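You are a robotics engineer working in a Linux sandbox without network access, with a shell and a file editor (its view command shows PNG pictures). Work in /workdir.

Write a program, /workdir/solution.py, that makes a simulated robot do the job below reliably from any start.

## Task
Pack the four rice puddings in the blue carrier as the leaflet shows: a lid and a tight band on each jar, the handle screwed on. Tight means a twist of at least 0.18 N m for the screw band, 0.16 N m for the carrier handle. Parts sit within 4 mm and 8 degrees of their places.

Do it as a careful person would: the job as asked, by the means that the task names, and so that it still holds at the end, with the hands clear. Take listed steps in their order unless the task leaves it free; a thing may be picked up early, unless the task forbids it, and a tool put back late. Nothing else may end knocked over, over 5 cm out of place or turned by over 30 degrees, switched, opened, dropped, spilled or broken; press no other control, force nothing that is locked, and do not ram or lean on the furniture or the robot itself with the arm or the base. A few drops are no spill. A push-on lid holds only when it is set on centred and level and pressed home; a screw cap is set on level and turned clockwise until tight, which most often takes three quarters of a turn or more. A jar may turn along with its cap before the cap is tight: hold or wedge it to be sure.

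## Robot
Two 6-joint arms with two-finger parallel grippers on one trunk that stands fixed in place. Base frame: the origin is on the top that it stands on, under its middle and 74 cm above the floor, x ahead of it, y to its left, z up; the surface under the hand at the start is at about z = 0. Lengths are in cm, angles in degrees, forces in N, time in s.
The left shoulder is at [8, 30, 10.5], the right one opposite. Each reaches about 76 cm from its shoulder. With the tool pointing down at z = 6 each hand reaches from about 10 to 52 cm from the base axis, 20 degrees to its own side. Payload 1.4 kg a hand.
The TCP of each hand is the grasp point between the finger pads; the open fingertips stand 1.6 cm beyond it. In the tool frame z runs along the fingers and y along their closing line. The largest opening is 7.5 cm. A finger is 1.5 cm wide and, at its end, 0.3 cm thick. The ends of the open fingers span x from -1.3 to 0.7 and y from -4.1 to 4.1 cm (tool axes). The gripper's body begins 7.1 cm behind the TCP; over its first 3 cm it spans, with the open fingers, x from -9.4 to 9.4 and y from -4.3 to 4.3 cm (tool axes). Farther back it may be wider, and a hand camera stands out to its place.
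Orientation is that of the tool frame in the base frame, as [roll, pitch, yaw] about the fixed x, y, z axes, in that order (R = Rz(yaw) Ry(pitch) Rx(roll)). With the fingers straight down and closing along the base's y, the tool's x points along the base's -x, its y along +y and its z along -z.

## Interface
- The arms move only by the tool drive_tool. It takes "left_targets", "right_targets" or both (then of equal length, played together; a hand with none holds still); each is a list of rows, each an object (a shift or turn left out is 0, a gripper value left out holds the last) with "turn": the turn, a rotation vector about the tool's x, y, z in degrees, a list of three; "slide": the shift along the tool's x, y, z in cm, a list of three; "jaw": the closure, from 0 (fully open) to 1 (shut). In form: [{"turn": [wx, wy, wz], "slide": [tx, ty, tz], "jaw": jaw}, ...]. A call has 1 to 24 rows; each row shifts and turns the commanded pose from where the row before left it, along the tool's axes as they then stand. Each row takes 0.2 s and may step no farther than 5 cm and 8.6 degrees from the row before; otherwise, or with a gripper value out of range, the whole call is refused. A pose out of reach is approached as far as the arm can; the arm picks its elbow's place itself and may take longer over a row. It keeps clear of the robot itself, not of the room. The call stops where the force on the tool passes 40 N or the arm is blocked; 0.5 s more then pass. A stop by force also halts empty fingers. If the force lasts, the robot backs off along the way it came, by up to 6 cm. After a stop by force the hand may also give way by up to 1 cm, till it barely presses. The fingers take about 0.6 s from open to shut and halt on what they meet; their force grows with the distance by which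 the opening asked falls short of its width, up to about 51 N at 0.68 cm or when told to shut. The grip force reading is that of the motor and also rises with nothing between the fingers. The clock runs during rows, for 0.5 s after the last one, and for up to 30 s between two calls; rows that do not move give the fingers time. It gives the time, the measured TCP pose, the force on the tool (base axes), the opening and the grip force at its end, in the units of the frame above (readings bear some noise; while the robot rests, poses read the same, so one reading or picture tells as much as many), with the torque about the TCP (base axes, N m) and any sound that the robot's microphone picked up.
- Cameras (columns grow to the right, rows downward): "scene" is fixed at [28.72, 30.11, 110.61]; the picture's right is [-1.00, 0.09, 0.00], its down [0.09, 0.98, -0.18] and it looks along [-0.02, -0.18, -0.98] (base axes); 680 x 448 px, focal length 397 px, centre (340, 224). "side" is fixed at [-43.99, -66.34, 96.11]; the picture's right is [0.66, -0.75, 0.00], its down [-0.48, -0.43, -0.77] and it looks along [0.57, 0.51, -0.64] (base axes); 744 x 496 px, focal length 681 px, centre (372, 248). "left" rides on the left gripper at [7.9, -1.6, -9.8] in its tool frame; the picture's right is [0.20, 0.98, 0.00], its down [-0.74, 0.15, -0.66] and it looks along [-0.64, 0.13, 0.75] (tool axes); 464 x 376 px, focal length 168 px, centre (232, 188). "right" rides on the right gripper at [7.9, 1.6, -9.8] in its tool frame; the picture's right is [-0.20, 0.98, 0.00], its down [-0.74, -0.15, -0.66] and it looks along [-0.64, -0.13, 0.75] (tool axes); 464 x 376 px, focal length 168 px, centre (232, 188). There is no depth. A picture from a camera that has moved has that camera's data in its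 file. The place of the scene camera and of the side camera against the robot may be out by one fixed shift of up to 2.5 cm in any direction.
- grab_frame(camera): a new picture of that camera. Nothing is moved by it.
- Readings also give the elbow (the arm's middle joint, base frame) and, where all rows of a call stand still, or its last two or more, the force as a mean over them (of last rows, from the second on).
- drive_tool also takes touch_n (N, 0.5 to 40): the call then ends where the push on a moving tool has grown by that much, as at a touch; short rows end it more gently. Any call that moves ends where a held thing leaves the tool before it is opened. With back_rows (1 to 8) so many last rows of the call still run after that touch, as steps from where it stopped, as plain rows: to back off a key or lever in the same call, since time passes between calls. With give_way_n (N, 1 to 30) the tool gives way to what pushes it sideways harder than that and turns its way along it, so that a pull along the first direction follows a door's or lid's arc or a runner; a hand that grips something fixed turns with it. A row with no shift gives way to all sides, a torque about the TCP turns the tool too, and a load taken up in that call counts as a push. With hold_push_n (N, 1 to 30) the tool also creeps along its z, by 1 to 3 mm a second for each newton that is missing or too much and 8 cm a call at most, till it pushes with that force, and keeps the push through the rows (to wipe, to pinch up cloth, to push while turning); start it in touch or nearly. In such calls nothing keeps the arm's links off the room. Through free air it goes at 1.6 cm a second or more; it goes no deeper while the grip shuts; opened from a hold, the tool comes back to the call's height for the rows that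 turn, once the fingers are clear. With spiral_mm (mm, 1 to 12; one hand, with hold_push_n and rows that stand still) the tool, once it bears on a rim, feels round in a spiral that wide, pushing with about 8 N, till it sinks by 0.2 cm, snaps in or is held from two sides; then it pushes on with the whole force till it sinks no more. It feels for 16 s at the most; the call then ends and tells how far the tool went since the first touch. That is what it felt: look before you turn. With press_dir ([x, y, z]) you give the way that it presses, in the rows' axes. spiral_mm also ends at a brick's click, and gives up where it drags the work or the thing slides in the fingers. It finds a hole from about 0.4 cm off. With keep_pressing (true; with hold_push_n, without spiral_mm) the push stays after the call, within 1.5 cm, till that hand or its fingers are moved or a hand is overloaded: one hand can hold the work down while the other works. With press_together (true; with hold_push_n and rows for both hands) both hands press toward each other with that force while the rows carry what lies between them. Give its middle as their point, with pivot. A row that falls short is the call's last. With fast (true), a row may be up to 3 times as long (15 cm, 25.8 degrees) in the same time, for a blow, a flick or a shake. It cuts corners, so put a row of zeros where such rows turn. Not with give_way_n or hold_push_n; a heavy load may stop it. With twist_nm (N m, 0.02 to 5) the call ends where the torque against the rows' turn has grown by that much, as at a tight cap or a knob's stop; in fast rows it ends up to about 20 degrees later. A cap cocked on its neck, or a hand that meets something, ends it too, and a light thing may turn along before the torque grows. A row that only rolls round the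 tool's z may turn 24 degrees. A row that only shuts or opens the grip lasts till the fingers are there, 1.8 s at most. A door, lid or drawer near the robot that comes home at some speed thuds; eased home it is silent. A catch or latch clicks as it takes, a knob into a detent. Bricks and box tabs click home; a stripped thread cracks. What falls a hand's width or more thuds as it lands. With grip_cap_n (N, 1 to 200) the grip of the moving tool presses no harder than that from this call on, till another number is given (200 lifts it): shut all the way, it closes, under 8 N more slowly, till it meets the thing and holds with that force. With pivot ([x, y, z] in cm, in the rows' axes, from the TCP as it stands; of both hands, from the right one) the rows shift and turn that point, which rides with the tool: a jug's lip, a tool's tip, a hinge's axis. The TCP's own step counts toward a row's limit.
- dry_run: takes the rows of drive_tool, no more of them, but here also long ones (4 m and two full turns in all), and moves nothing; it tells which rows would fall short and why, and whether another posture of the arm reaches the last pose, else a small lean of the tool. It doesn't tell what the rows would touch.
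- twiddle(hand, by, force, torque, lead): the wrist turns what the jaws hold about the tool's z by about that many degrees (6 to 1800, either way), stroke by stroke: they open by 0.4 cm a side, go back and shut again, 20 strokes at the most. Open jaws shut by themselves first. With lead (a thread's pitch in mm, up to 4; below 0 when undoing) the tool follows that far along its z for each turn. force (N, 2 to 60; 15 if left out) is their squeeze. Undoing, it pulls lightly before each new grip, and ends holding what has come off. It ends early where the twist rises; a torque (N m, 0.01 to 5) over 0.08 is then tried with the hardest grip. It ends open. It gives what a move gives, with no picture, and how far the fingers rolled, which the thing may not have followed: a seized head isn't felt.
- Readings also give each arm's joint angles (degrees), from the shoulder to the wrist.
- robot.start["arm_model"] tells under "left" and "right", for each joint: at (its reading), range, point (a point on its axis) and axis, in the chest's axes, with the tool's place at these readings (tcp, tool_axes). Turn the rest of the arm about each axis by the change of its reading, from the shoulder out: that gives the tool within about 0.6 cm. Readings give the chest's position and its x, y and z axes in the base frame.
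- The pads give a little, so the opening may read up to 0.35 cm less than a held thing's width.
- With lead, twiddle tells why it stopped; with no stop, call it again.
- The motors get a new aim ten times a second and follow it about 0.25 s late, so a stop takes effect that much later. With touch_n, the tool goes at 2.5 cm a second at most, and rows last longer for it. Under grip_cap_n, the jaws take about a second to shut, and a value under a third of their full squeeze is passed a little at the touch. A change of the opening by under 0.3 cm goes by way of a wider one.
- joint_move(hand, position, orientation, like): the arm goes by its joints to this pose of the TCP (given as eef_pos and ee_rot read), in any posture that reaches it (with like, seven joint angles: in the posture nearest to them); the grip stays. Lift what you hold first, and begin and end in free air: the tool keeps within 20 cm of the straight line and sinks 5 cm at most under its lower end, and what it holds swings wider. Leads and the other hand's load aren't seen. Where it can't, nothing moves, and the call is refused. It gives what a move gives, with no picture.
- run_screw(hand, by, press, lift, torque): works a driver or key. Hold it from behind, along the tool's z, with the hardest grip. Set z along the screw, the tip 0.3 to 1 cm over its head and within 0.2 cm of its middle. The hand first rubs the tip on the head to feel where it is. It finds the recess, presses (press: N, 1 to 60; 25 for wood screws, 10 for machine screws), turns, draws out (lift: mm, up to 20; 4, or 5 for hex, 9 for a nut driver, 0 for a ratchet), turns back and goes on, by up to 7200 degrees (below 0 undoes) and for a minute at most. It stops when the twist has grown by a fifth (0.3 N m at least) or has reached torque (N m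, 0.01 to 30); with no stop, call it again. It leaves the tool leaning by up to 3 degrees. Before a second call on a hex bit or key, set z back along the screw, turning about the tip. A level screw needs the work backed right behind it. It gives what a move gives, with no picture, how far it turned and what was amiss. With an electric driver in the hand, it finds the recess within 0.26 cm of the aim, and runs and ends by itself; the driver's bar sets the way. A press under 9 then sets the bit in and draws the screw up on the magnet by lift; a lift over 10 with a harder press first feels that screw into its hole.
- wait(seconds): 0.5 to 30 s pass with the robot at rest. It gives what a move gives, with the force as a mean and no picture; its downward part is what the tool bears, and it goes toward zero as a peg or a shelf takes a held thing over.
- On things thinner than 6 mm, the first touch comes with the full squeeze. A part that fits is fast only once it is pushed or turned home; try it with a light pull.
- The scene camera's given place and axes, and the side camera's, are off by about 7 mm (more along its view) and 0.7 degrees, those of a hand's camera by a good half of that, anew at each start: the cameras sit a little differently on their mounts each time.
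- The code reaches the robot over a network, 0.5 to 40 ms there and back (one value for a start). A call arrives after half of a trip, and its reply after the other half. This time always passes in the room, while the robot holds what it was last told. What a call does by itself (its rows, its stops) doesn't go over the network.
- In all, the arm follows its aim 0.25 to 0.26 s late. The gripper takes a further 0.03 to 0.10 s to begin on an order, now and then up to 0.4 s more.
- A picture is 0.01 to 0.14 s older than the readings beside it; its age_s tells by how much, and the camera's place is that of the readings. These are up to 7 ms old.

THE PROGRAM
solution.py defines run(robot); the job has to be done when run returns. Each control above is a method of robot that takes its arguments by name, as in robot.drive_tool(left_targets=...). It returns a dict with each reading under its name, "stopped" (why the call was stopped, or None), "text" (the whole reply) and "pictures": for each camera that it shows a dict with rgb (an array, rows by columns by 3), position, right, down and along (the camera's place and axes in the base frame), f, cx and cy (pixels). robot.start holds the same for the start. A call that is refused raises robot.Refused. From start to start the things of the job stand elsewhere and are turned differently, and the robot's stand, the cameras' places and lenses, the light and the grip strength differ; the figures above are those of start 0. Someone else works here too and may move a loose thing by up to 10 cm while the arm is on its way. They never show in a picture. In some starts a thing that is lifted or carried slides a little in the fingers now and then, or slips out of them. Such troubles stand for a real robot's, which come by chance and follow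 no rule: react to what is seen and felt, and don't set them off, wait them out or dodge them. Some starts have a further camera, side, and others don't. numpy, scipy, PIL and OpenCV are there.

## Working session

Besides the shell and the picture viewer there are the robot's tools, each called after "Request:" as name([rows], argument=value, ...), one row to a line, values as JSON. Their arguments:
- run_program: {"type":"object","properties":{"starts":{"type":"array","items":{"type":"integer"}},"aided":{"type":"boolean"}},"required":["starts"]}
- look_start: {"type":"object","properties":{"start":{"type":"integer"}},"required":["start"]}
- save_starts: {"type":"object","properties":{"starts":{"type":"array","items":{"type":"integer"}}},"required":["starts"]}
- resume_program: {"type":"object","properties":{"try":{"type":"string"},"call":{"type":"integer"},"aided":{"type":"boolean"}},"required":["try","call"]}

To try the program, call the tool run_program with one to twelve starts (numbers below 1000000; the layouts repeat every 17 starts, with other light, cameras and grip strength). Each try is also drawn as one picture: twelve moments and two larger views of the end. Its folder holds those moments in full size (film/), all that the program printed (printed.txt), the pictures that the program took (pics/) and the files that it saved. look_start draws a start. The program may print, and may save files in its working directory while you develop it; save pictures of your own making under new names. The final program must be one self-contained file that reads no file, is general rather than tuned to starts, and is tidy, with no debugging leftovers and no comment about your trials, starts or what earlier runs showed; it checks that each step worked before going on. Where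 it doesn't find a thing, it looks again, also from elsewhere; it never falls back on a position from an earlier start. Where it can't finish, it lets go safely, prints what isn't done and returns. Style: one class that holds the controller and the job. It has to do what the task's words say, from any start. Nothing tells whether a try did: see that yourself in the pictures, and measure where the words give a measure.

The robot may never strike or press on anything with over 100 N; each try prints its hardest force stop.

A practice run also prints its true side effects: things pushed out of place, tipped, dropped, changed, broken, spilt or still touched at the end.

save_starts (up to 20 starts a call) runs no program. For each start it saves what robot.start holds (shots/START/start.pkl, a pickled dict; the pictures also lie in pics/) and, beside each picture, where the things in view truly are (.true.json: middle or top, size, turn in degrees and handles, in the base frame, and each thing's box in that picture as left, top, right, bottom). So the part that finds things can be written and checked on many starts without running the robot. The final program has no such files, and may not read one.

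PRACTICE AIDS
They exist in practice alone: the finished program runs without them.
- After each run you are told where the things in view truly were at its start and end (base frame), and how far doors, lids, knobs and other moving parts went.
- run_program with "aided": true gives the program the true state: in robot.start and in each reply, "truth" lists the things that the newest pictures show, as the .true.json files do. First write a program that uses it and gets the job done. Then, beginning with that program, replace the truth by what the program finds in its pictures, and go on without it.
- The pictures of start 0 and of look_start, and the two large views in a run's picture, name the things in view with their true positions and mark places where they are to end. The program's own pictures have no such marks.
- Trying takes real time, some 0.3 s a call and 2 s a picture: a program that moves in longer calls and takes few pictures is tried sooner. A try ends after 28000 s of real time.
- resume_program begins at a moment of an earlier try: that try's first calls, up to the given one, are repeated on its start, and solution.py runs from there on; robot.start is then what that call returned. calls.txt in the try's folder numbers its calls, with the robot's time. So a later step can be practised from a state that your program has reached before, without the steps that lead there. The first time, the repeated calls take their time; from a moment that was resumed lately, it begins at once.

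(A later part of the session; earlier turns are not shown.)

Request:
run_program(starts=[57,58,59,60,61,62,63,64,65,66,67,68])

```text
start 57: the program ran to its end; ended at 836 s after 513 calls; force stops 0; side effects: none; picture: runs/024_start57/film.png
truly, at the start (base frame, cm): jar carrier middle [37.8, -3.8, 2.0], turned 99.0 degrees; pudding jar middle [30.4, 14.0, 4.3], turned -91.0 degrees; pudding jar lid middle [26.7, -48.5, 2.1], turned -15.0 degrees; pudding jar middle [25.1, 37.7, 3.8], turned 54.0 degrees; pudding jar lid middle [35.7, -19.9, 1.1], turned -166.0 degrees; pudding jar middle [37.4, 35.8, 4.3], turned 109.0 degrees; pudding jar lid middle [23.5, -25.6, 2.1], turned 25.0 degrees; pudding jar middle [48.2, 25.2, 4.3], turned 126.0 degrees; pudding jar lid middle [21.6, -8.4, 1.1], turned 100.0 degrees; screw band middle [55.2, -36.3, 0.8], turned 159.0 degrees; screw band middle [38.3, -35.5, 1.8], turned 92.0 degrees; screw band middle [42.9, -50.7, 1.3], turned -170.0 degrees; screw band middle [21.9, -39.0, 1.8], turned 161.0 degrees; carrier handle middle [33.1, -48.4, 7.1], turned 16.0 degrees; pudding board middle [34.7, 22.9, 0.5], turned -84.0 degrees; napkin middle [34.5, -67.9, 2.1], its own corners [[37.2, -60.3, 0.1], [42.2, -68.4, 0.1], [32.9, -79.1, 0.1], [26.0, -72.7, 0.1]], 27% lying open
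truly, at the end (base frame, cm): jar carrier middle [37.8, -3.8, 2.0], turned 99.0 degrees; pudding jar middle [41.7, 1.5, 4.3], turned -170.0 degrees; pudding jar lid middle [41.7, 1.5, 8.1], turned 27.0 degrees; pudding jar middle [32.5, 0.0, 4.3], turned -80.0 degrees; pudding jar lid middle [34.0, -9.1, 8.1], turned -154.0 degrees; pudding jar middle [34.0, -9.1, 4.3], turned 11.0 degrees; pudding jar lid middle [43.0, -7.7, 8.1], turned 6.0 degrees; pudding jar middle [43.0, -7.7, 4.3], turned 9.0 degrees; pudding jar lid middle [32.5, -0.1, 8.1], turned 120.0 degrees; screw band middle [41.7, 1.5, 7.4], turned 109.0 degrees; screw band middle [32.5, 0.0, 7.4], turned 47.0 degrees; screw band middle [34.0, -9.1, 7.4], turned -168.0 degrees; screw band middle [43.0, -7.7, 7.4], turned 174.0 degrees; carrier handle middle [37.8, -3.8, 8.9], turned 91.0 degrees; lid board middle [34.8, -35.7, 1.0], turned -88.0 degrees; pudding board middle [34.7, 22.9, 0.5], turned -84.0 degrees

start 58: the program ran to its end; ended at 812 s after 498 calls; force stops 0; side effects: none; picture: runs/024_start58/film.png
truly, at the start (base frame, cm): jar carrier middle [38.2, 21.4, 2.0], turned -62.0 degrees; pudding jar middle [22.8, 64.6, 4.3], turned 39.0 degrees; pudding jar lid middle [34.8, -21.4, 1.1], turned 101.0 degrees; pudding jar middle [21.0, 50.7, 4.3], turned 118.0 degrees; pudding jar lid middle [47.9, -11.1, 2.1], turned 71.0 degrees; pudding jar middle [37.2, 49.7, 4.3], turned 32.0 degrees; pudding jar lid middle [20.9, 19.5, 1.1], turned 27.0 degrees; pudding jar middle [15.7, 43.4, 3.8], turned -25.0 degrees; pudding jar lid middle [42.7, -20.0, 1.7], turned -128.0 degrees; screw band middle [26.9, -18.9, 1.8], turned 168.0 degrees; screw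 band middle [16.5, -3.9, 0.8], turned 110.0 degrees; screw band middle [20.5, 10.9, 0.8], turned -110.0 degrees; screw band middle [19.1, -13.4, 1.3], turned -95.0 degrees; carrier handle middle [37.6, -10.9, 7.1], turned 5.0 degrees; napkin middle [34.5, -37.9, 2.1], its own corners [[37.2, -30.3, 0.1], [42.2, -38.4, 0.1], [32.9, -49.1, 0.1], [26.0, -42.7, 0.1]], 27% lying open; pudding carrier leaflet middle [62.9, 20.7, 13.3], turned -91.0 degrees
truly, at the end (base frame, cm): jar carrier middle [38.2, 21.4, 2.0], turned -62.0 degrees; pudding jar middle [40.1, 27.6, 4.3], turned 31.0 degrees; pudding jar lid middle [32.1, 23.3, 8.1], turned 143.0 degrees; pudding jar middle [36.4, 15.1, 4.3], turned 31.0 degrees; pudding jar lid middle [44.5, 19.5, 8.1], turned 101.0 degrees; pudding jar middle [44.4, 19.5, 4.3], turned 28.0 degrees; pudding jar lid middle [40.2, 27.7, 8.1], turned 103.0 degrees; pudding jar middle [32.0, 23.2, 4.3], turned -151.0 degrees; pudding jar lid middle [36.4, 15.2, 8.1], turned -78.0 degrees; screw band middle [36.4, 15.1, 7.4], turned 95.0 degrees; screw band middle [32.0, 23.2, 7.4], turned 61.0 degrees; screw band middle [44.4, 19.5, 7.4], turned -170.0 degrees; screw band middle [40.1, 27.6, 7.4], turned -177.0 degrees; carrier handle middle [38.2, 21.4, 8.9], turned 42.0 degrees; daisy pitcher middle [22.5, -49.8, 6.0], turned -90.0 degrees; napkin middle [34.5, -37.9, 2.1], its own corners [[37.2, -30.3, 0.1], [42.2, -38.4, 0.1], [32.9, -49.1, 0.1], [26.0, -42.7, 0.1]], 27% lying open
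truly, parts that move: left lid clip turns from 0 (shut) to 70 (open) degrees: 70 at the start, 70 to 70 on the way, 70 at the end

start 59: the program ran to its end; ended at 1004 s after 629 calls; force stops 0; side effects: none; picture: runs/024_start59/film.png
truly, at the start (base frame, cm): jar carrier middle [22.8, 13.6, 2.0], turned 91.0 degrees; pudding jar middle [14.4, 32.9, 3.9], turned 106.0 degrees; pudding jar lid middle [35.5, -22.7, 2.1], turned 115.0 degrees; pudding jar middle [30.8, 33.6, 4.3], turned 148.0 degrees; pudding jar lid middle [42.6, -28.3, 2.1], turned -111.0 degrees; pudding jar middle [16.8, 52.9, 4.3], turned 101.0 degrees; pudding jar lid middle [38.3, -2.0, 1.7], turned 0.0 degrees; pudding jar middle [39.0, 22.4, 3.3], turned 144.0 degrees; pudding jar lid middle [29.6, -13.7, 2.1], turned 169.0 degrees; screw band middle [48.6, -13.5, 0.8], turned -19.0 degrees; screw band middle [37.5, 4.5, 0.8], turned 12.0 degrees; screw band middle [22.4, -30.6, 1.4], turned -180.0 degrees; screw band middle [11.6, -8.1, 0.8], turned 153.0 degrees; carrier handle middle [35.3, -37.6, 1.7], turned -180.0 degrees; pudding board middle [30.5, 42.0, 0.5], turned -90.0 degrees; lid board middle [30.5, -16.0, 1.0], turned -90.0 degrees
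truly, at the end (base frame, cm): jar carrier middle [22.8, 13.6, 2.0], turned 91.0 degrees; pudding jar middle [18.1, 18.2, 4.3], turned -179.0 degrees; pudding jar lid middle [27.5, 9.0, 8.1], turned 168.0 degrees; pudding jar middle [27.3, 18.3, 4.3], turned -176.0 degrees; pudding jar lid middle [18.1, 18.2, 8.1], turned -29.0 degrees; pudding jar middle [27.5, 9.1, 4.3], turned 3.0 degrees; pudding jar lid middle [27.3, 18.3, 8.1], turned -33.0 degrees; pudding jar middle [18.3, 8.9, 4.3], turned 94.0 degrees; pudding jar lid middle [18.3, 9.0, 8.1], turned -146.0 degrees; screw band middle [18.1, 18.2, 7.4], turned -68.0 degrees; screw band middle [27.3, 18.3, 7.4], turned -51.0 degrees; screw band middle [18.3, 8.9, 7.4], turned 168.0 degrees; screw band middle [27.5, 9.1, 7.4], turned 48.0 degrees; carrier handle middle [22.8, 13.6, 8.9], turned 3.0 degrees; napkin middle [29.4, -48.1, 1.9], its own corners [[32.3, -39.9, 0.1], [37.3, -48.4, 0.1], [27.9, -59.1, 0.1], [21.0, -52.7, 0.1]], 26% lying open; pudding board middle [30.5, 42.0, 0.5], turned -90.0 degrees
Looking again: the band is not where it was.

start 60: the program ran to its end; ended at 854 s after 550 calls; force stops 0; side effects: none; picture: runs/024_start60/film.png
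truly, at the start (base frame, cm): jar carrier middle [34.4, 5.4, 2.0], turned -86.0 degrees; pudding jar middle [47.5, 44.3, 4.3], turned -101.0 degrees; pudding jar lid middle [47.4, -12.7, 2.1], turned -54.0 degrees; pudding jar middle [38.4, 49.4, 4.3], turned 70.0 degrees; pudding jar lid middle [17.4, -9.4, 1.1], turned -145.0 degrees; pudding jar middle [22.4, 29.4, 4.3], turned 84.0 degrees; pudding jar lid middle [38.7, -10.2, 2.1], turned 24.0 degrees; pudding jar middle [42.0, 24.1, 4.3], turned -19.0 degrees; pudding jar lid middle [17.2, -1.9, 1.1], turned 5.0 degrees; screw band middle [15.6, -21.9, 0.8], turned 58.0 degrees; screw band middle [37.5, -23.5, 1.8], turned 75.0 degrees; screw band middle [24.0, -29.0, 1.8], turned 64.0 degrees; screw band middle [46.4, -30.8, 1.8], turned -64.0 degrees; carrier handle middle [49.9, -4.8, 6.1], turned -98.0 degrees; pudding board middle [35.5, 37.0, 0.5], turned -90.0 degrees; lid board middle [35.5, -21.0, 1.0], turned -90.0 degrees
truly, at the end (base frame, cm): jar carrier middle [34.4, 5.4, 2.0], turned -86.0 degrees; pudding jar middle [30.1, 0.5, 4.3], turned -88.0 degrees; pudding jar lid middle [29.5, 9.6, 8.1], turned -65.0 degrees; pudding jar middle [38.6, 10.3, 4.3], turned 4.0 degrees; pudding jar lid middle [38.6, 10.3, 8.1], turned -101.0 degrees; pudding jar middle [29.5, 9.7, 4.3], turned 2.0 degrees; pudding jar lid middle [39.3, 1.1, 8.1], turned 46.0 degrees; pudding jar middle [39.3, 1.1, 4.3], turned 4.0 degrees; pudding jar lid middle [30.0, 0.5, 8.1], turned -12.0 degrees; screw band middle [38.6, 10.3, 7.4], turned 43.0 degrees; screw band middle [39.3, 1.1, 7.4], turned 8.0 degrees; screw band middle [29.5, 9.7, 7.4], turned -21.0 degrees; screw band middle [30.1, 0.5, 7.4], turned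 -124.0 degrees; carrier handle middle [34.4, 5.4, 8.9], turned -80.0 degrees; napkin middle [34.5, -52.9, 2.1], its own corners [[37.2, -45.3, 0.1], [42.2, -53.4, 0.1], [32.9, -64.1, 0.1], [26.0, -57.7, 0.1]], 27% lying open; pudding board middle [35.5, 37.0, 0.5], turned -90.0 degrees
Looking again: the fingers missed the band.

start 61: the program ran to its end; ended at 921 s after 576 calls; force stops 0; side effects: none; picture: runs/024_start61/film.png
truly, at the start (base frame, cm): jar carrier middle [35.2, 6.1, 2.0], turned -83.0 degrees; pudding jar middle [36.7, 27.4, 4.3], turned 161.0 degrees; pudding jar lid middle [54.8, -27.4, 1.1], turned 149.0 degrees; pudding jar middle [28.7, 45.3, 4.3], turned -107.0 degrees; pudding jar lid middle [43.5, -13.2, 2.1], turned -55.0 degrees; pudding jar middle [17.8, 9.8, 3.3], turned 73.0 degrees; pudding jar lid middle [25.6, -17.1, 2.1], turned -69.0 degrees; pudding jar middle [26.5, 30.7, 4.3], turned 47.0 degrees; pudding jar lid middle [18.5, -24.9, 1.1], turned 82.0 degrees; screw band middle [29.3, -36.6, 1.8], turned -85.0 degrees; screw band middle [46.1, -21.5, 1.8], turned 8.0 degrees; screw band middle [43.1, -33.2, 1.8], turned 78.0 degrees; screw band middle [17.4, -14.9, 0.8], turned -148.0 degrees; carrier handle middle [33.5, -43.1, 6.1], turned -155.0 degrees; lid board middle [35.5, -26.0, 1.0], turned -90.0 degrees; pudding board middle [35.7, 34.1, 0.5], turned -84.0 degrees
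truly, at the end (base frame, cm): jar carrier middle [35.2, 6.1, 2.0], turned -83.0 degrees; pudding jar middle [31.2, 0.9, 4.3], turned 98.0 degrees; pudding jar lid middle [40.2, 2.2, 8.1], turned -178.0 degrees; pudding jar middle [39.2, 11.2, 4.3], turned 98.0 degrees; pudding jar lid middle [30.1, 10.1, 8.1], turned -34.0 degrees; pudding jar middle [40.3, 2.2, 4.3], turned 6.0 degrees; pudding jar lid middle [31.3, 0.9, 8.1], turned -41.0 degrees; pudding jar middle [30.0, 10.1, 4.3], turned -83.0 degrees; pudding jar lid middle [39.2, 11.1, 8.1], turned 138.0 degrees; screw band middle [39.2, 11.2, 7.4], turned -145.0 degrees; screw band middle [30.0, 10.1, 7.4], turned -105.0 degrees; screw band middle [31.2, 0.9, 7.4], turned 27.0 degrees; screw band middle [40.3, 2.2, 7.4], turned 106.0 degrees; carrier handle middle [35.2, 6.1, 8.9], turned -70.0 degrees; pudding board middle [35.7, 34.1, 0.5], turned -84.0 degrees; napkin middle [34.5, -57.9, 2.1], its own corners [[37.2, -50.3, 0.1], [42.2, -58.4, 0.1], [32.9, -69.1, 0.1], [26.0, -62.7, 0.1]], 27% lying open
Looking again: the jar is not where it was.

start 62: the program ran to its end; ended at 857 s after 524 calls; force stops 0; side effects: none; picture: runs/024_start62/film.png
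truly, at the start (base frame, cm): jar carrier middle [35.5, 3.0, 2.0], turned -90.0 degrees; pudding jar middle [20.7, 11.4, 3.3], turned -116.0 degrees; pudding jar lid middle [48.9, -13.2, 2.1], turned -19.0 degrees; pudding jar middle [29.6, 46.9, 3.9], turned 93.0 degrees; pudding jar lid middle [55.3, -24.5, 1.1], turned 129.0 degrees; pudding jar middle [18.7, 37.2, 3.8], turned 144.0 degrees; pudding jar lid middle [39.1, -13.1, 2.1], turned 66.0 degrees; pudding jar middle [30.3, 23.6, 4.3], turned 8.0 degrees; pudding jar lid middle [17.4, -9.8, 1.1], turned -64.0 degrees; screw band middle [33.2, -30.4, 1.8], turned 60.0 degrees; screw band middle [15.6, -21.8, 0.8], turned -147.0 degrees; screw band middle [30.6, -15.3, 1.8], turned 88.0 degrees; screw band middle [24.2, -36.5, 1.8], turned -53.0 degrees; carrier handle middle [41.3, -47.1, 1.7], turned 4.0 degrees; pudding board middle [35.5, 32.0, 0.5], turned -90.0 degrees; lid board middle [35.5, -26.0, 1.0], turned -90.0 degrees
truly, at the end (base frame, cm): jar carrier middle [35.5, 3.0, 2.0], turned -90.0 degrees; pudding jar middle [30.9, 7.6, 4.3], turned -88.0 degrees; pudding jar lid middle [30.8, -1.6, 8.1], turned 9.0 degrees; pudding jar middle [40.1, 7.7, 4.3], turned 90.0 degrees; pudding jar lid middle [40.2, 7.6, 8.1], turned 175.0 degrees; pudding jar middle [30.9, -1.6, 4.3], turned 90.0 degrees; pudding jar lid middle [40.1, -1.7, 8.1], turned 71.0 degrees; pudding jar middle [40.1, -1.6, 4.3], turned 0.0 degrees; pudding jar lid middle [30.9, 7.5, 8.1], turned -28.0 degrees; screw band middle [40.1, -1.6, 7.4], turned 4.0 degrees; screw band middle [40.1, 7.7, 7.4], turned -153.0 degrees; screw band middle [30.9, -1.6, 7.4], turned 8.0 degrees; screw band middle [30.9, 7.6, 7.4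], turned -44.0 degrees; carrier handle middle [35.5, 3.0, 8.9], turned -148.0 degrees; pudding board middle [35.5, 32.0, 0.5], turned -90.0 degrees; napkin middle [34.5, -58.1, 2.0], its own corners [[37.7, -48.9, 0.1], [42.2, -58.4, 0.1], [33.0, -69.1, 0.1], [26.0, -62.7, 0.1]], 26% lying open

start 63: the program ran to its end; ended at 955 s after 605 calls; force stops 0; side effects: none; picture: runs/024_start63/film.png
truly, at the start (base frame, cm): jar carrier middle [39.7, 4.6, 2.0], turned -175.0 degrees; pudding jar middle [26.3, 27.4, 4.3], turned -24.0 degrees; pudding jar lid middle [31.2, -10.2, 1.1], turned 6.0 degrees; pudding jar middle [28.1, 45.1, 4.3], turned -90.0 degrees; pudding jar lid middle [15.6, 4.6, 1.1], turned 122.0 degrees; pudding jar middle [40.6, 36.2, 4.3], turned -53.0 degrees; pudding jar lid middle [16.3, -15.3, 1.1], turned -138.0 degrees; pudding jar middle [45.1, 47.1, 3.9], turned -119.0 degrees; pudding jar lid middle [28.5, -35.9, 2.1], turned -99.0 degrees; screw band middle [34.5, -26.6, 1.8], turned 91.0 degrees; screw band middle [44.2, -40.8, 1.4], turned -146.0 degrees; screw band middle [19.6, -5.7, 0.8], turned 53.0 degrees; screw band middle [41.3, -18.1, 1.8], turned 13.0 degrees; carrier handle middle [36.0, -43.7, 6.1], turned 32.0 degrees; pudding board middle [36.5, 32.2, 0.5], turned -91.0 degrees; lid board middle [35.5, -26.0, 1.0], turned -90.0 degrees
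truly, at the end (base frame, cm): jar carrier middle [39.7, 4.6, 2.0], turned -175.0 degrees; pudding jar middle [34.7, 8.7, 4.3], turned -82.0 degrees; pudding jar lid middle [35.6, -0.3, 8.1], turned 25.0 degrees; pudding jar middle [35.6, -0.4, 4.3], turned -83.0 degrees; pudding jar lid middle [34.7, 8.8, 8.1], turned 156.0 degrees; pudding jar middle [43.9, 9.6, 4.3], turned -83.0 degrees; pudding jar lid middle [43.8, 9.6, 8.1], turned -81.0 degrees; pudding jar middle [44.8, 0.4, 4.3], turned -174.0 degrees; pudding jar lid middle [44.8, 0.4, 8.1], turned -43.0 degrees; screw band middle [34.7, 8.7, 7.4], turned 27.0 degrees; screw band middle [44.8, 0.4, 7.4], turned -173.0 degrees; screw band middle [43.9, 9.6, 7.4], turned -12.0 degrees; screw band middle [35.6, -0.4, 7.4], turned -51.0 degrees; carrier handle middle [39.7, 4.6, 8.9], turned 101.0 degrees; pudding board middle [36.5, 32.2, 0.5], turned -91.0 degrees; napkin middle [34.5, -57.9, 2.1], its own corners [[37.2, -50.3, 0.1], [42.2, -58.4, 0.1], [32.9, -69.1, 0.1], [26.0, -62.7, 0.1]], 27% lying open
Looking again: the jar has slipped out.
Looking again: the band is not where it was.

start 64: the program ran to its end; ended at 805 s after 482 calls; force stops 0; side effects: none; picture: runs/024_start64/film.png
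truly, at the start (base frame, cm): jar carrier middle [35.4, -8.1, 2.0], turned -91.0 degrees; pudding jar middle [31.6, 10.0, 4.3], turned 1.0 degrees; pudding jar lid middle [34.5, -53.1, 1.1], turned 2.0 degrees; pudding jar middle [52.1, 20.0, 3.8], turned 77.0 degrees; pudding jar lid middle [17.5, -31.1, 1.1], turned -20.0 degrees; pudding jar middle [41.1, 6.7, 3.9], turned -55.0 degrees; pudding jar lid middle [46.9, -27.6, 2.1], turned -128.0 degrees; pudding jar middle [20.2, 6.1, 3.3], turned -17.0 degrees; pudding jar lid middle [21.1, -19.4, 1.1], turned 171.0 degrees; screw band middle [48.8, -42.0, 1.8], turned 93.0 degrees; screw band middle [35.0, -27.0, 1.8], turned -154.0 degrees; screw band middle [32.0, -36.0, 1.8], turned 90.0 degrees; screw band middle [20.4, -43.6, 1.5], turned -69.0 degrees; carrier handle middle [41.9, -34.7, 7.1], turned -87.0 degrees; pudding board middle [35.5, 22.0, 0.5], turned -90.0 degrees; napkin middle [34.5, -67.9, 2.1], its own corners [[37.2, -60.3, 0.1], [42.2, -68.4, 0.1], [32.9, -79.1, 0.1], [26.0, -72.7, 0.1]], 27% lying open
truly, at the end (base frame, cm): jar carrier middle [35.4, -8.1, 2.0], turned -91.0 degrees; pudding jar middle [40.0, -3.6, 4.3], turned 1.0 degrees; pudding jar lid middle [40.0, -12.8, 8.1], turned 77.0 degrees; pudding jar middle [40.0, -12.8, 4.3], turned 0.0 degrees; pudding jar lid middle [40.1, -3.6, 8.1], turned 88.0 degrees; pudding jar middle [30.7, -12.7, 4.3], turned -89.0 degrees; pudding jar lid middle [30.8, -3.4, 8.1], turned -75.0 degrees; pudding jar middle [30.8, -3.4, 4.3], turned -90.0 degrees; pudding jar lid middle [30.7, -12.6, 8.1], turned 129.0 degrees; screw band middle [30.8, -3.4, 7.4], turned 43.0 degrees; screw band middle [30.7, -12.7, 7.4], turned 157.0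 degrees; screw band middle [40.0, -3.6, 7.4], turned 53.0 degrees; screw band middle [40.0, -12.8, 7.4], turned -135.0 degrees; carrier handle middle [35.4, -8.1, 8.9], turned -35.0 degrees; lid board middle [35.5, -36.0, 1.0], turned -90.0 degrees; pudding board middle [35.5, 22.0, 0.5], turned -90.0 degrees

start 65: the program ran to its end; ended at 830 s after 703 calls; force stops 0; side effects: none; picture: runs/024_start65/film.png
truly, at the start (base frame, cm): jar carrier middle [35.5, -7.0, 2.0], turned -90.0 degrees; pudding jar middle [33.7, 37.6, 3.8], turned -20.0 degrees; pudding jar lid middle [16.6, -34.8, 1.1], turned -115.0 degrees; pudding jar middle [51.9, 29.5, 3.8], turned -84.0 degrees; pudding jar lid middle [27.3, -21.7, 1.7], turned -145.0 degrees; pudding jar middle [27.6, 7.3, 3.9], turned -137.0 degrees; pudding jar lid middle [36.7, -21.1, 1.3], turned -77.0 degrees; pudding jar middle [25.8, 17.5, 4.3], turned 146.0 degrees; pudding jar lid middle [49.5, -5.5, 1.1], turned -97.0 degrees; screw band middle [49.2, -42.4, 1.8], turned -36.0 degrees; screw band middle [25.9, -46.6, 1.8], turned 11.0 degrees; screw band middle [19.3, -7.9, 0.8], turned -107.0 degrees; screw band middle [39.0, -42.9, 1.8], turned 21.0 degrees; carrier handle middle [52.6, -32.6, 6.1], turned -146.0 degrees; pudding board middle [35.1, 21.9, 0.5], turned -94.0 degrees; napkin middle [34.5, -67.9, 2.1], its own corners [[37.2, -60.3, 0.1], [42.2, -68.4, 0.1], [32.9, -79.1, 0.1], [26.0, -72.7, 0.1]], 27% lying open
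truly, at the end (base frame, cm): jar carrier middle [35.5, -7.0, 2.0], turned -90.0 degrees; pudding jar middle [31.0, -2.5, 4.3], turned -90.0 degrees; pudding jar lid middle [16.6, -34.8, 1.1], turned -115.0 degrees; pudding jar middle [40.1, -11.6, 4.3], turned -178.0 degrees; pudding jar lid middle [40.1, -2.3, 8.1], turned -157.0 degrees; pudding jar middle [40.1, -2.4, 4.3], turned -89.0 degrees; pudding jar lid middle [40.1, -11.5, 8.1], turned -96.0 degrees; pudding jar middle [30.9, -11.6, 4.3], turned 91.0 degrees; pudding jar lid middle [30.9, -11.6, 8.1], turned -97.0 degrees; screw band middle [40.1, -11.6, 7.4], turned -83.0 degrees; screw band middle [30.9, -11.6, 7.4], turned -27.0 degrees; screw band middle [19.3, -7.9, 0.8], turned -107.0 degrees; screw band middle [40.1, -2.4, 7.4], turned -13.0 degrees; carrier handle middle [35.5, -7.0, 8.9], turned -105.0 degrees; lid board middle [35.5, -36.0, 1.0], turned -90.0 degrees; pudding board middle [35.1, 21.9, 0.5], turned -94.0 degrees
Looking again: the fingers missed the lid.
Not done: 1 of 4 lids.
Not done: 1 of 4 bands.

start 66: the program ran to its end; ended at 858 s after 533 calls; force stops 0; side effects: none; picture: runs/024_start66/film.png
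truly, at the start (base frame, cm): jar carrier middle [36.5, 15.9, 2.0], turned -98.0 degrees; pudding jar middle [29.4, 47.5, 4.3], turned -142.0 degrees; pudding jar lid middle [29.4, -23.1, 2.1], turned -157.0 degrees; pudding jar middle [50.9, 41.4, 4.0], turned -92.0 degrees; pudding jar lid middle [31.3, -0.9, 1.3], turned -142.0 degrees; pudding jar middle [16.6, 23.4, 3.3], turned -148.0 degrees; pudding jar lid middle [19.4, -0.3, 1.1], turned 13.0 degrees; pudding jar middle [35.7, 33.6, 4.3], turned 17.0 degrees; pudding jar lid middle [19.1, 15.8, 1.1], turned -2.0 degrees; screw band middle [32.2, -33.9, 0.8], turned -175.0 degrees; screw band middle [18.7, -22.1, 0.8], turned -91.0 degrees; screw band middle [16.0, -9.1, 0.8], turned 121.0 degrees; screw band middle [44.9, -23.8, 1.8], turned 70.0 degrees; carrier handle middle [36.6, -9.6, 7.1], turned -108.0 degrees; pudding board middle [35.5, 42.0, 0.5], turned -90.0 degrees; lid board middle [35.5, -16.0, 1.0], turned -90.0 degrees
truly, at the end (base frame, cm): jar carrier middle [36.5, 15.9, 2.0], turned -98.0 degrees; pudding jar middle [40.4, 10.7, 4.3], turned 173.0 degrees; pudding jar lid middle [40.4, 10.6, 8.1], turned -119.0 degrees; pudding jar middle [32.7, 21.0, 4.3], turned -98.0 degrees; pudding jar lid middle [32.7, 21.1, 8.1], turned -116.0 degrees; pudding jar middle [31.3, 12.1, 4.3], turned 171.0 degrees; pudding jar lid middle [31.4, 12.1, 8.1], turned 46.0 degrees; pudding jar middle [41.7, 19.8, 4.3], turned -9.0 degrees; pudding jar lid middle [41.7, 19.8, 8.1], turned 60.0 degrees; screw band middle [32.7, 21.0, 7.4], turned -91.0 degrees; screw band middle [41.7, 19.8, 7.4], turned -174.0 degrees; screw band middle [31.3, 12.1, 7.4], turned 60.0 degrees; screw band middle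 [40.4, 10.7, 7.4], turned 10.0 degrees; carrier handle middle [36.5, 15.9, 8.9], turned -81.0 degrees; napkin middle [34.5, -47.9, 2.1], its own corners [[37.2, -40.3, 0.1], [42.2, -48.4, 0.1], [32.9, -59.1, 0.1], [26.0, -52.7, 0.1]], 27% lying open; pudding board middle [35.5, 42.0, 0.5], turned -90.0 degrees

start 67: the program ran to its end; ended at 800 s after 495 calls; force stops 0; side effects: none; picture: runs/024_start67/film.png
truly, at the start (base frame, cm): jar carrier middle [19.7, 0.6, 2.0], turned -176.0 degrees; pudding jar middle [45.3, 29.2, 4.3], turned 137.0 degrees; pudding jar lid middle [43.5, -13.8, 2.1], turned -84.0 degrees; pudding jar middle [19.7, 22.7, 3.8], turned -105.0 degrees; pudding jar lid middle [47.9, 14.9, 1.1], turned -76.0 degrees; pudding jar middle [31.9, 33.0, 4.3], turned 38.0 degrees; pudding jar lid middle [17.5, -22.5, 1.1], turned 140.0 degrees; pudding jar middle [38.9, 43.5, 4.3], turned 125.0 degrees; pudding jar lid middle [33.2, -17.7, 2.1], turned -146.0 degrees; screw band middle [54.4, -24.1, 0.8], turned 78.0 degrees; screw band middle [33.2, -42.9, 0.8], turned -129.0 degrees; screw band middle [28.1, -27.6, 1.8], turned 45.0 degrees; screw band middle [42.7, -33.2, 1.8], turned -16.0 degrees; carrier handle middle [35.4, -30.1, 7.1], turned 0.0 degrees; pudding board middle [36.3, 35.2, 0.5], turned -91.0 degrees; lid board middle [35.5, -26.0, 1.0], turned -90.0 degrees
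truly, at the end (base frame, cm): jar carrier middle [19.7, 0.6, 2.0], turned -176.0 degrees; pudding jar middle [24.0, 5.5, 4.3], turned 96.0 degrees; pudding jar lid middle [24.0, 5.4, 8.1], turned -48.0 degrees; pudding jar middle [14.8, 4.9, 4.3], turned -86.0 degrees; pudding jar lid middle [15.4, -4.3, 8.1], turned -130.0 degrees; pudding jar middle [15.3, -4.3, 4.3], turned -87.0 degrees; pudding jar lid middle [24.6, -3.8, 8.1], turned -140.0 degrees; pudding jar middle [24.6, -3.8, 4.3], turned 4.0 degrees; pudding jar lid middle [14.8, 4.9, 8.1], turned -94.0 degrees; screw band middle [14.8, 4.9, 7.4], turned 45.0 degrees; screw band middle [15.3, -4.3, 7.4], turned -92.0 degrees; screw band middle [24.0, 5.5, 7.4], turned 35.0 degrees; screw band middle [24.6, -3.8, 7.4], turned -80.0 degrees; carrier handle middle [19.7, 0.6, 8.9], turned 68.0 degrees; pudding board middle [36.3, 35.2, 0.5], turned -91.0 degrees; napkin middle [34.5, -57.9, 2.1], its own corners [[37.2, -50.3, 0.1], [42.2, -58.4, 0.1], [32.9, -69.1, 0.1], [26.0, -62.7, 0.1]], 27% lying open

start 68: the program ran to its end; ended at 925 s after 601 calls; force stops 0; side effects: none; picture: runs/024_start68/film.png
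truly, at the start (base frame, cm): jar carrier middle [30.3, 11.9, 2.0], turned 25.0 degrees; pudding jar middle [21.5, 51.1, 4.3], turned 44.0 degrees; pudding jar lid middle [45.8, -11.0, 2.1], turned 97.0 degrees; pudding jar middle [41.8, 41.2, 4.3], turned 89.0 degrees; pudding jar lid middle [43.7, -23.9, 2.1], turned 23.0 degrees; pudding jar middle [32.7, 53.4, 4.3], turned 130.0 degrees; pudding jar lid middle [48.0, 9.4, 1.1], turned 31.0 degrees; pudding jar middle [38.8, 31.4, 4.3], turned 103.0 degrees; pudding jar lid middle [20.6, -6.1, 1.8], turned -106.0 degrees; screw band middle [35.2, -6.1, 1.8], turned 111.0 degrees; screw band middle [53.9, -14.0, 0.8], turned -3.0 degrees; screw band middle [29.4, -23.3, 1.8], turned -87.0 degrees; screw band middle [16.1, -20.0, 0.8], turned 177.0 degrees; carrier handle middle [36.1, -38.2, 1.7], turned 2.0 degrees; pudding board middle [33.4, 43.4, 0.5], turned -112.0 degrees; lid board middle [35.5, -16.0, 1.0], turned -90.0 degrees
truly, at the end (base frame, cm): jar carrier middle [30.3, 11.8, 2.0], turned 24.0 degrees; pudding jar middle [32.6, 17.9, 4.3], turned -65.0 degrees; pudding jar lid middle [24.1, 14.1, 8.1], turned 135.0 degrees; pudding jar middle [24.2, 14.1, 4.3], turned 25.0 degrees; pudding jar lid middle [28.0, 5.7, 8.1], turned 68.0 degrees; pudding jar middle [36.4, 9.6, 4.3], turned 25.0 degrees; pudding jar lid middle [36.4, 9.6, 8.1], turned 31.0 degrees; pudding jar middle [28.0, 5.7, 4.3], turned 26.0 degrees; pudding jar lid middle [32.6, 17.9, 8.1], turned -33.0 degrees; screw band middle [28.0, 5.7, 7.4], turned 55.0 degrees; screw band middle [36.4, 9.6, 7.4], turned -65.0 degrees; screw band middle [24.2, 14.1, 7.4], turned -131.0 degrees; screw band middle [32.6, 17.9, 7.4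], turned -160.0 degrees; carrier handle middle [30.3, 11.8, 8.9], turned -171.0 degrees; napkin middle [34.4, -48.1, 2.0], its own corners [[37.3, -39.9, 0.1], [42.2, -48.4, 0.1], [32.9, -59.1, 0.1], [26.0, -52.6, 0.1]], 27% lying open; pudding board middle [33.4, 43.4, 0.5], turned -112.0 degrees
Looking again: the lid does not sit right.
```

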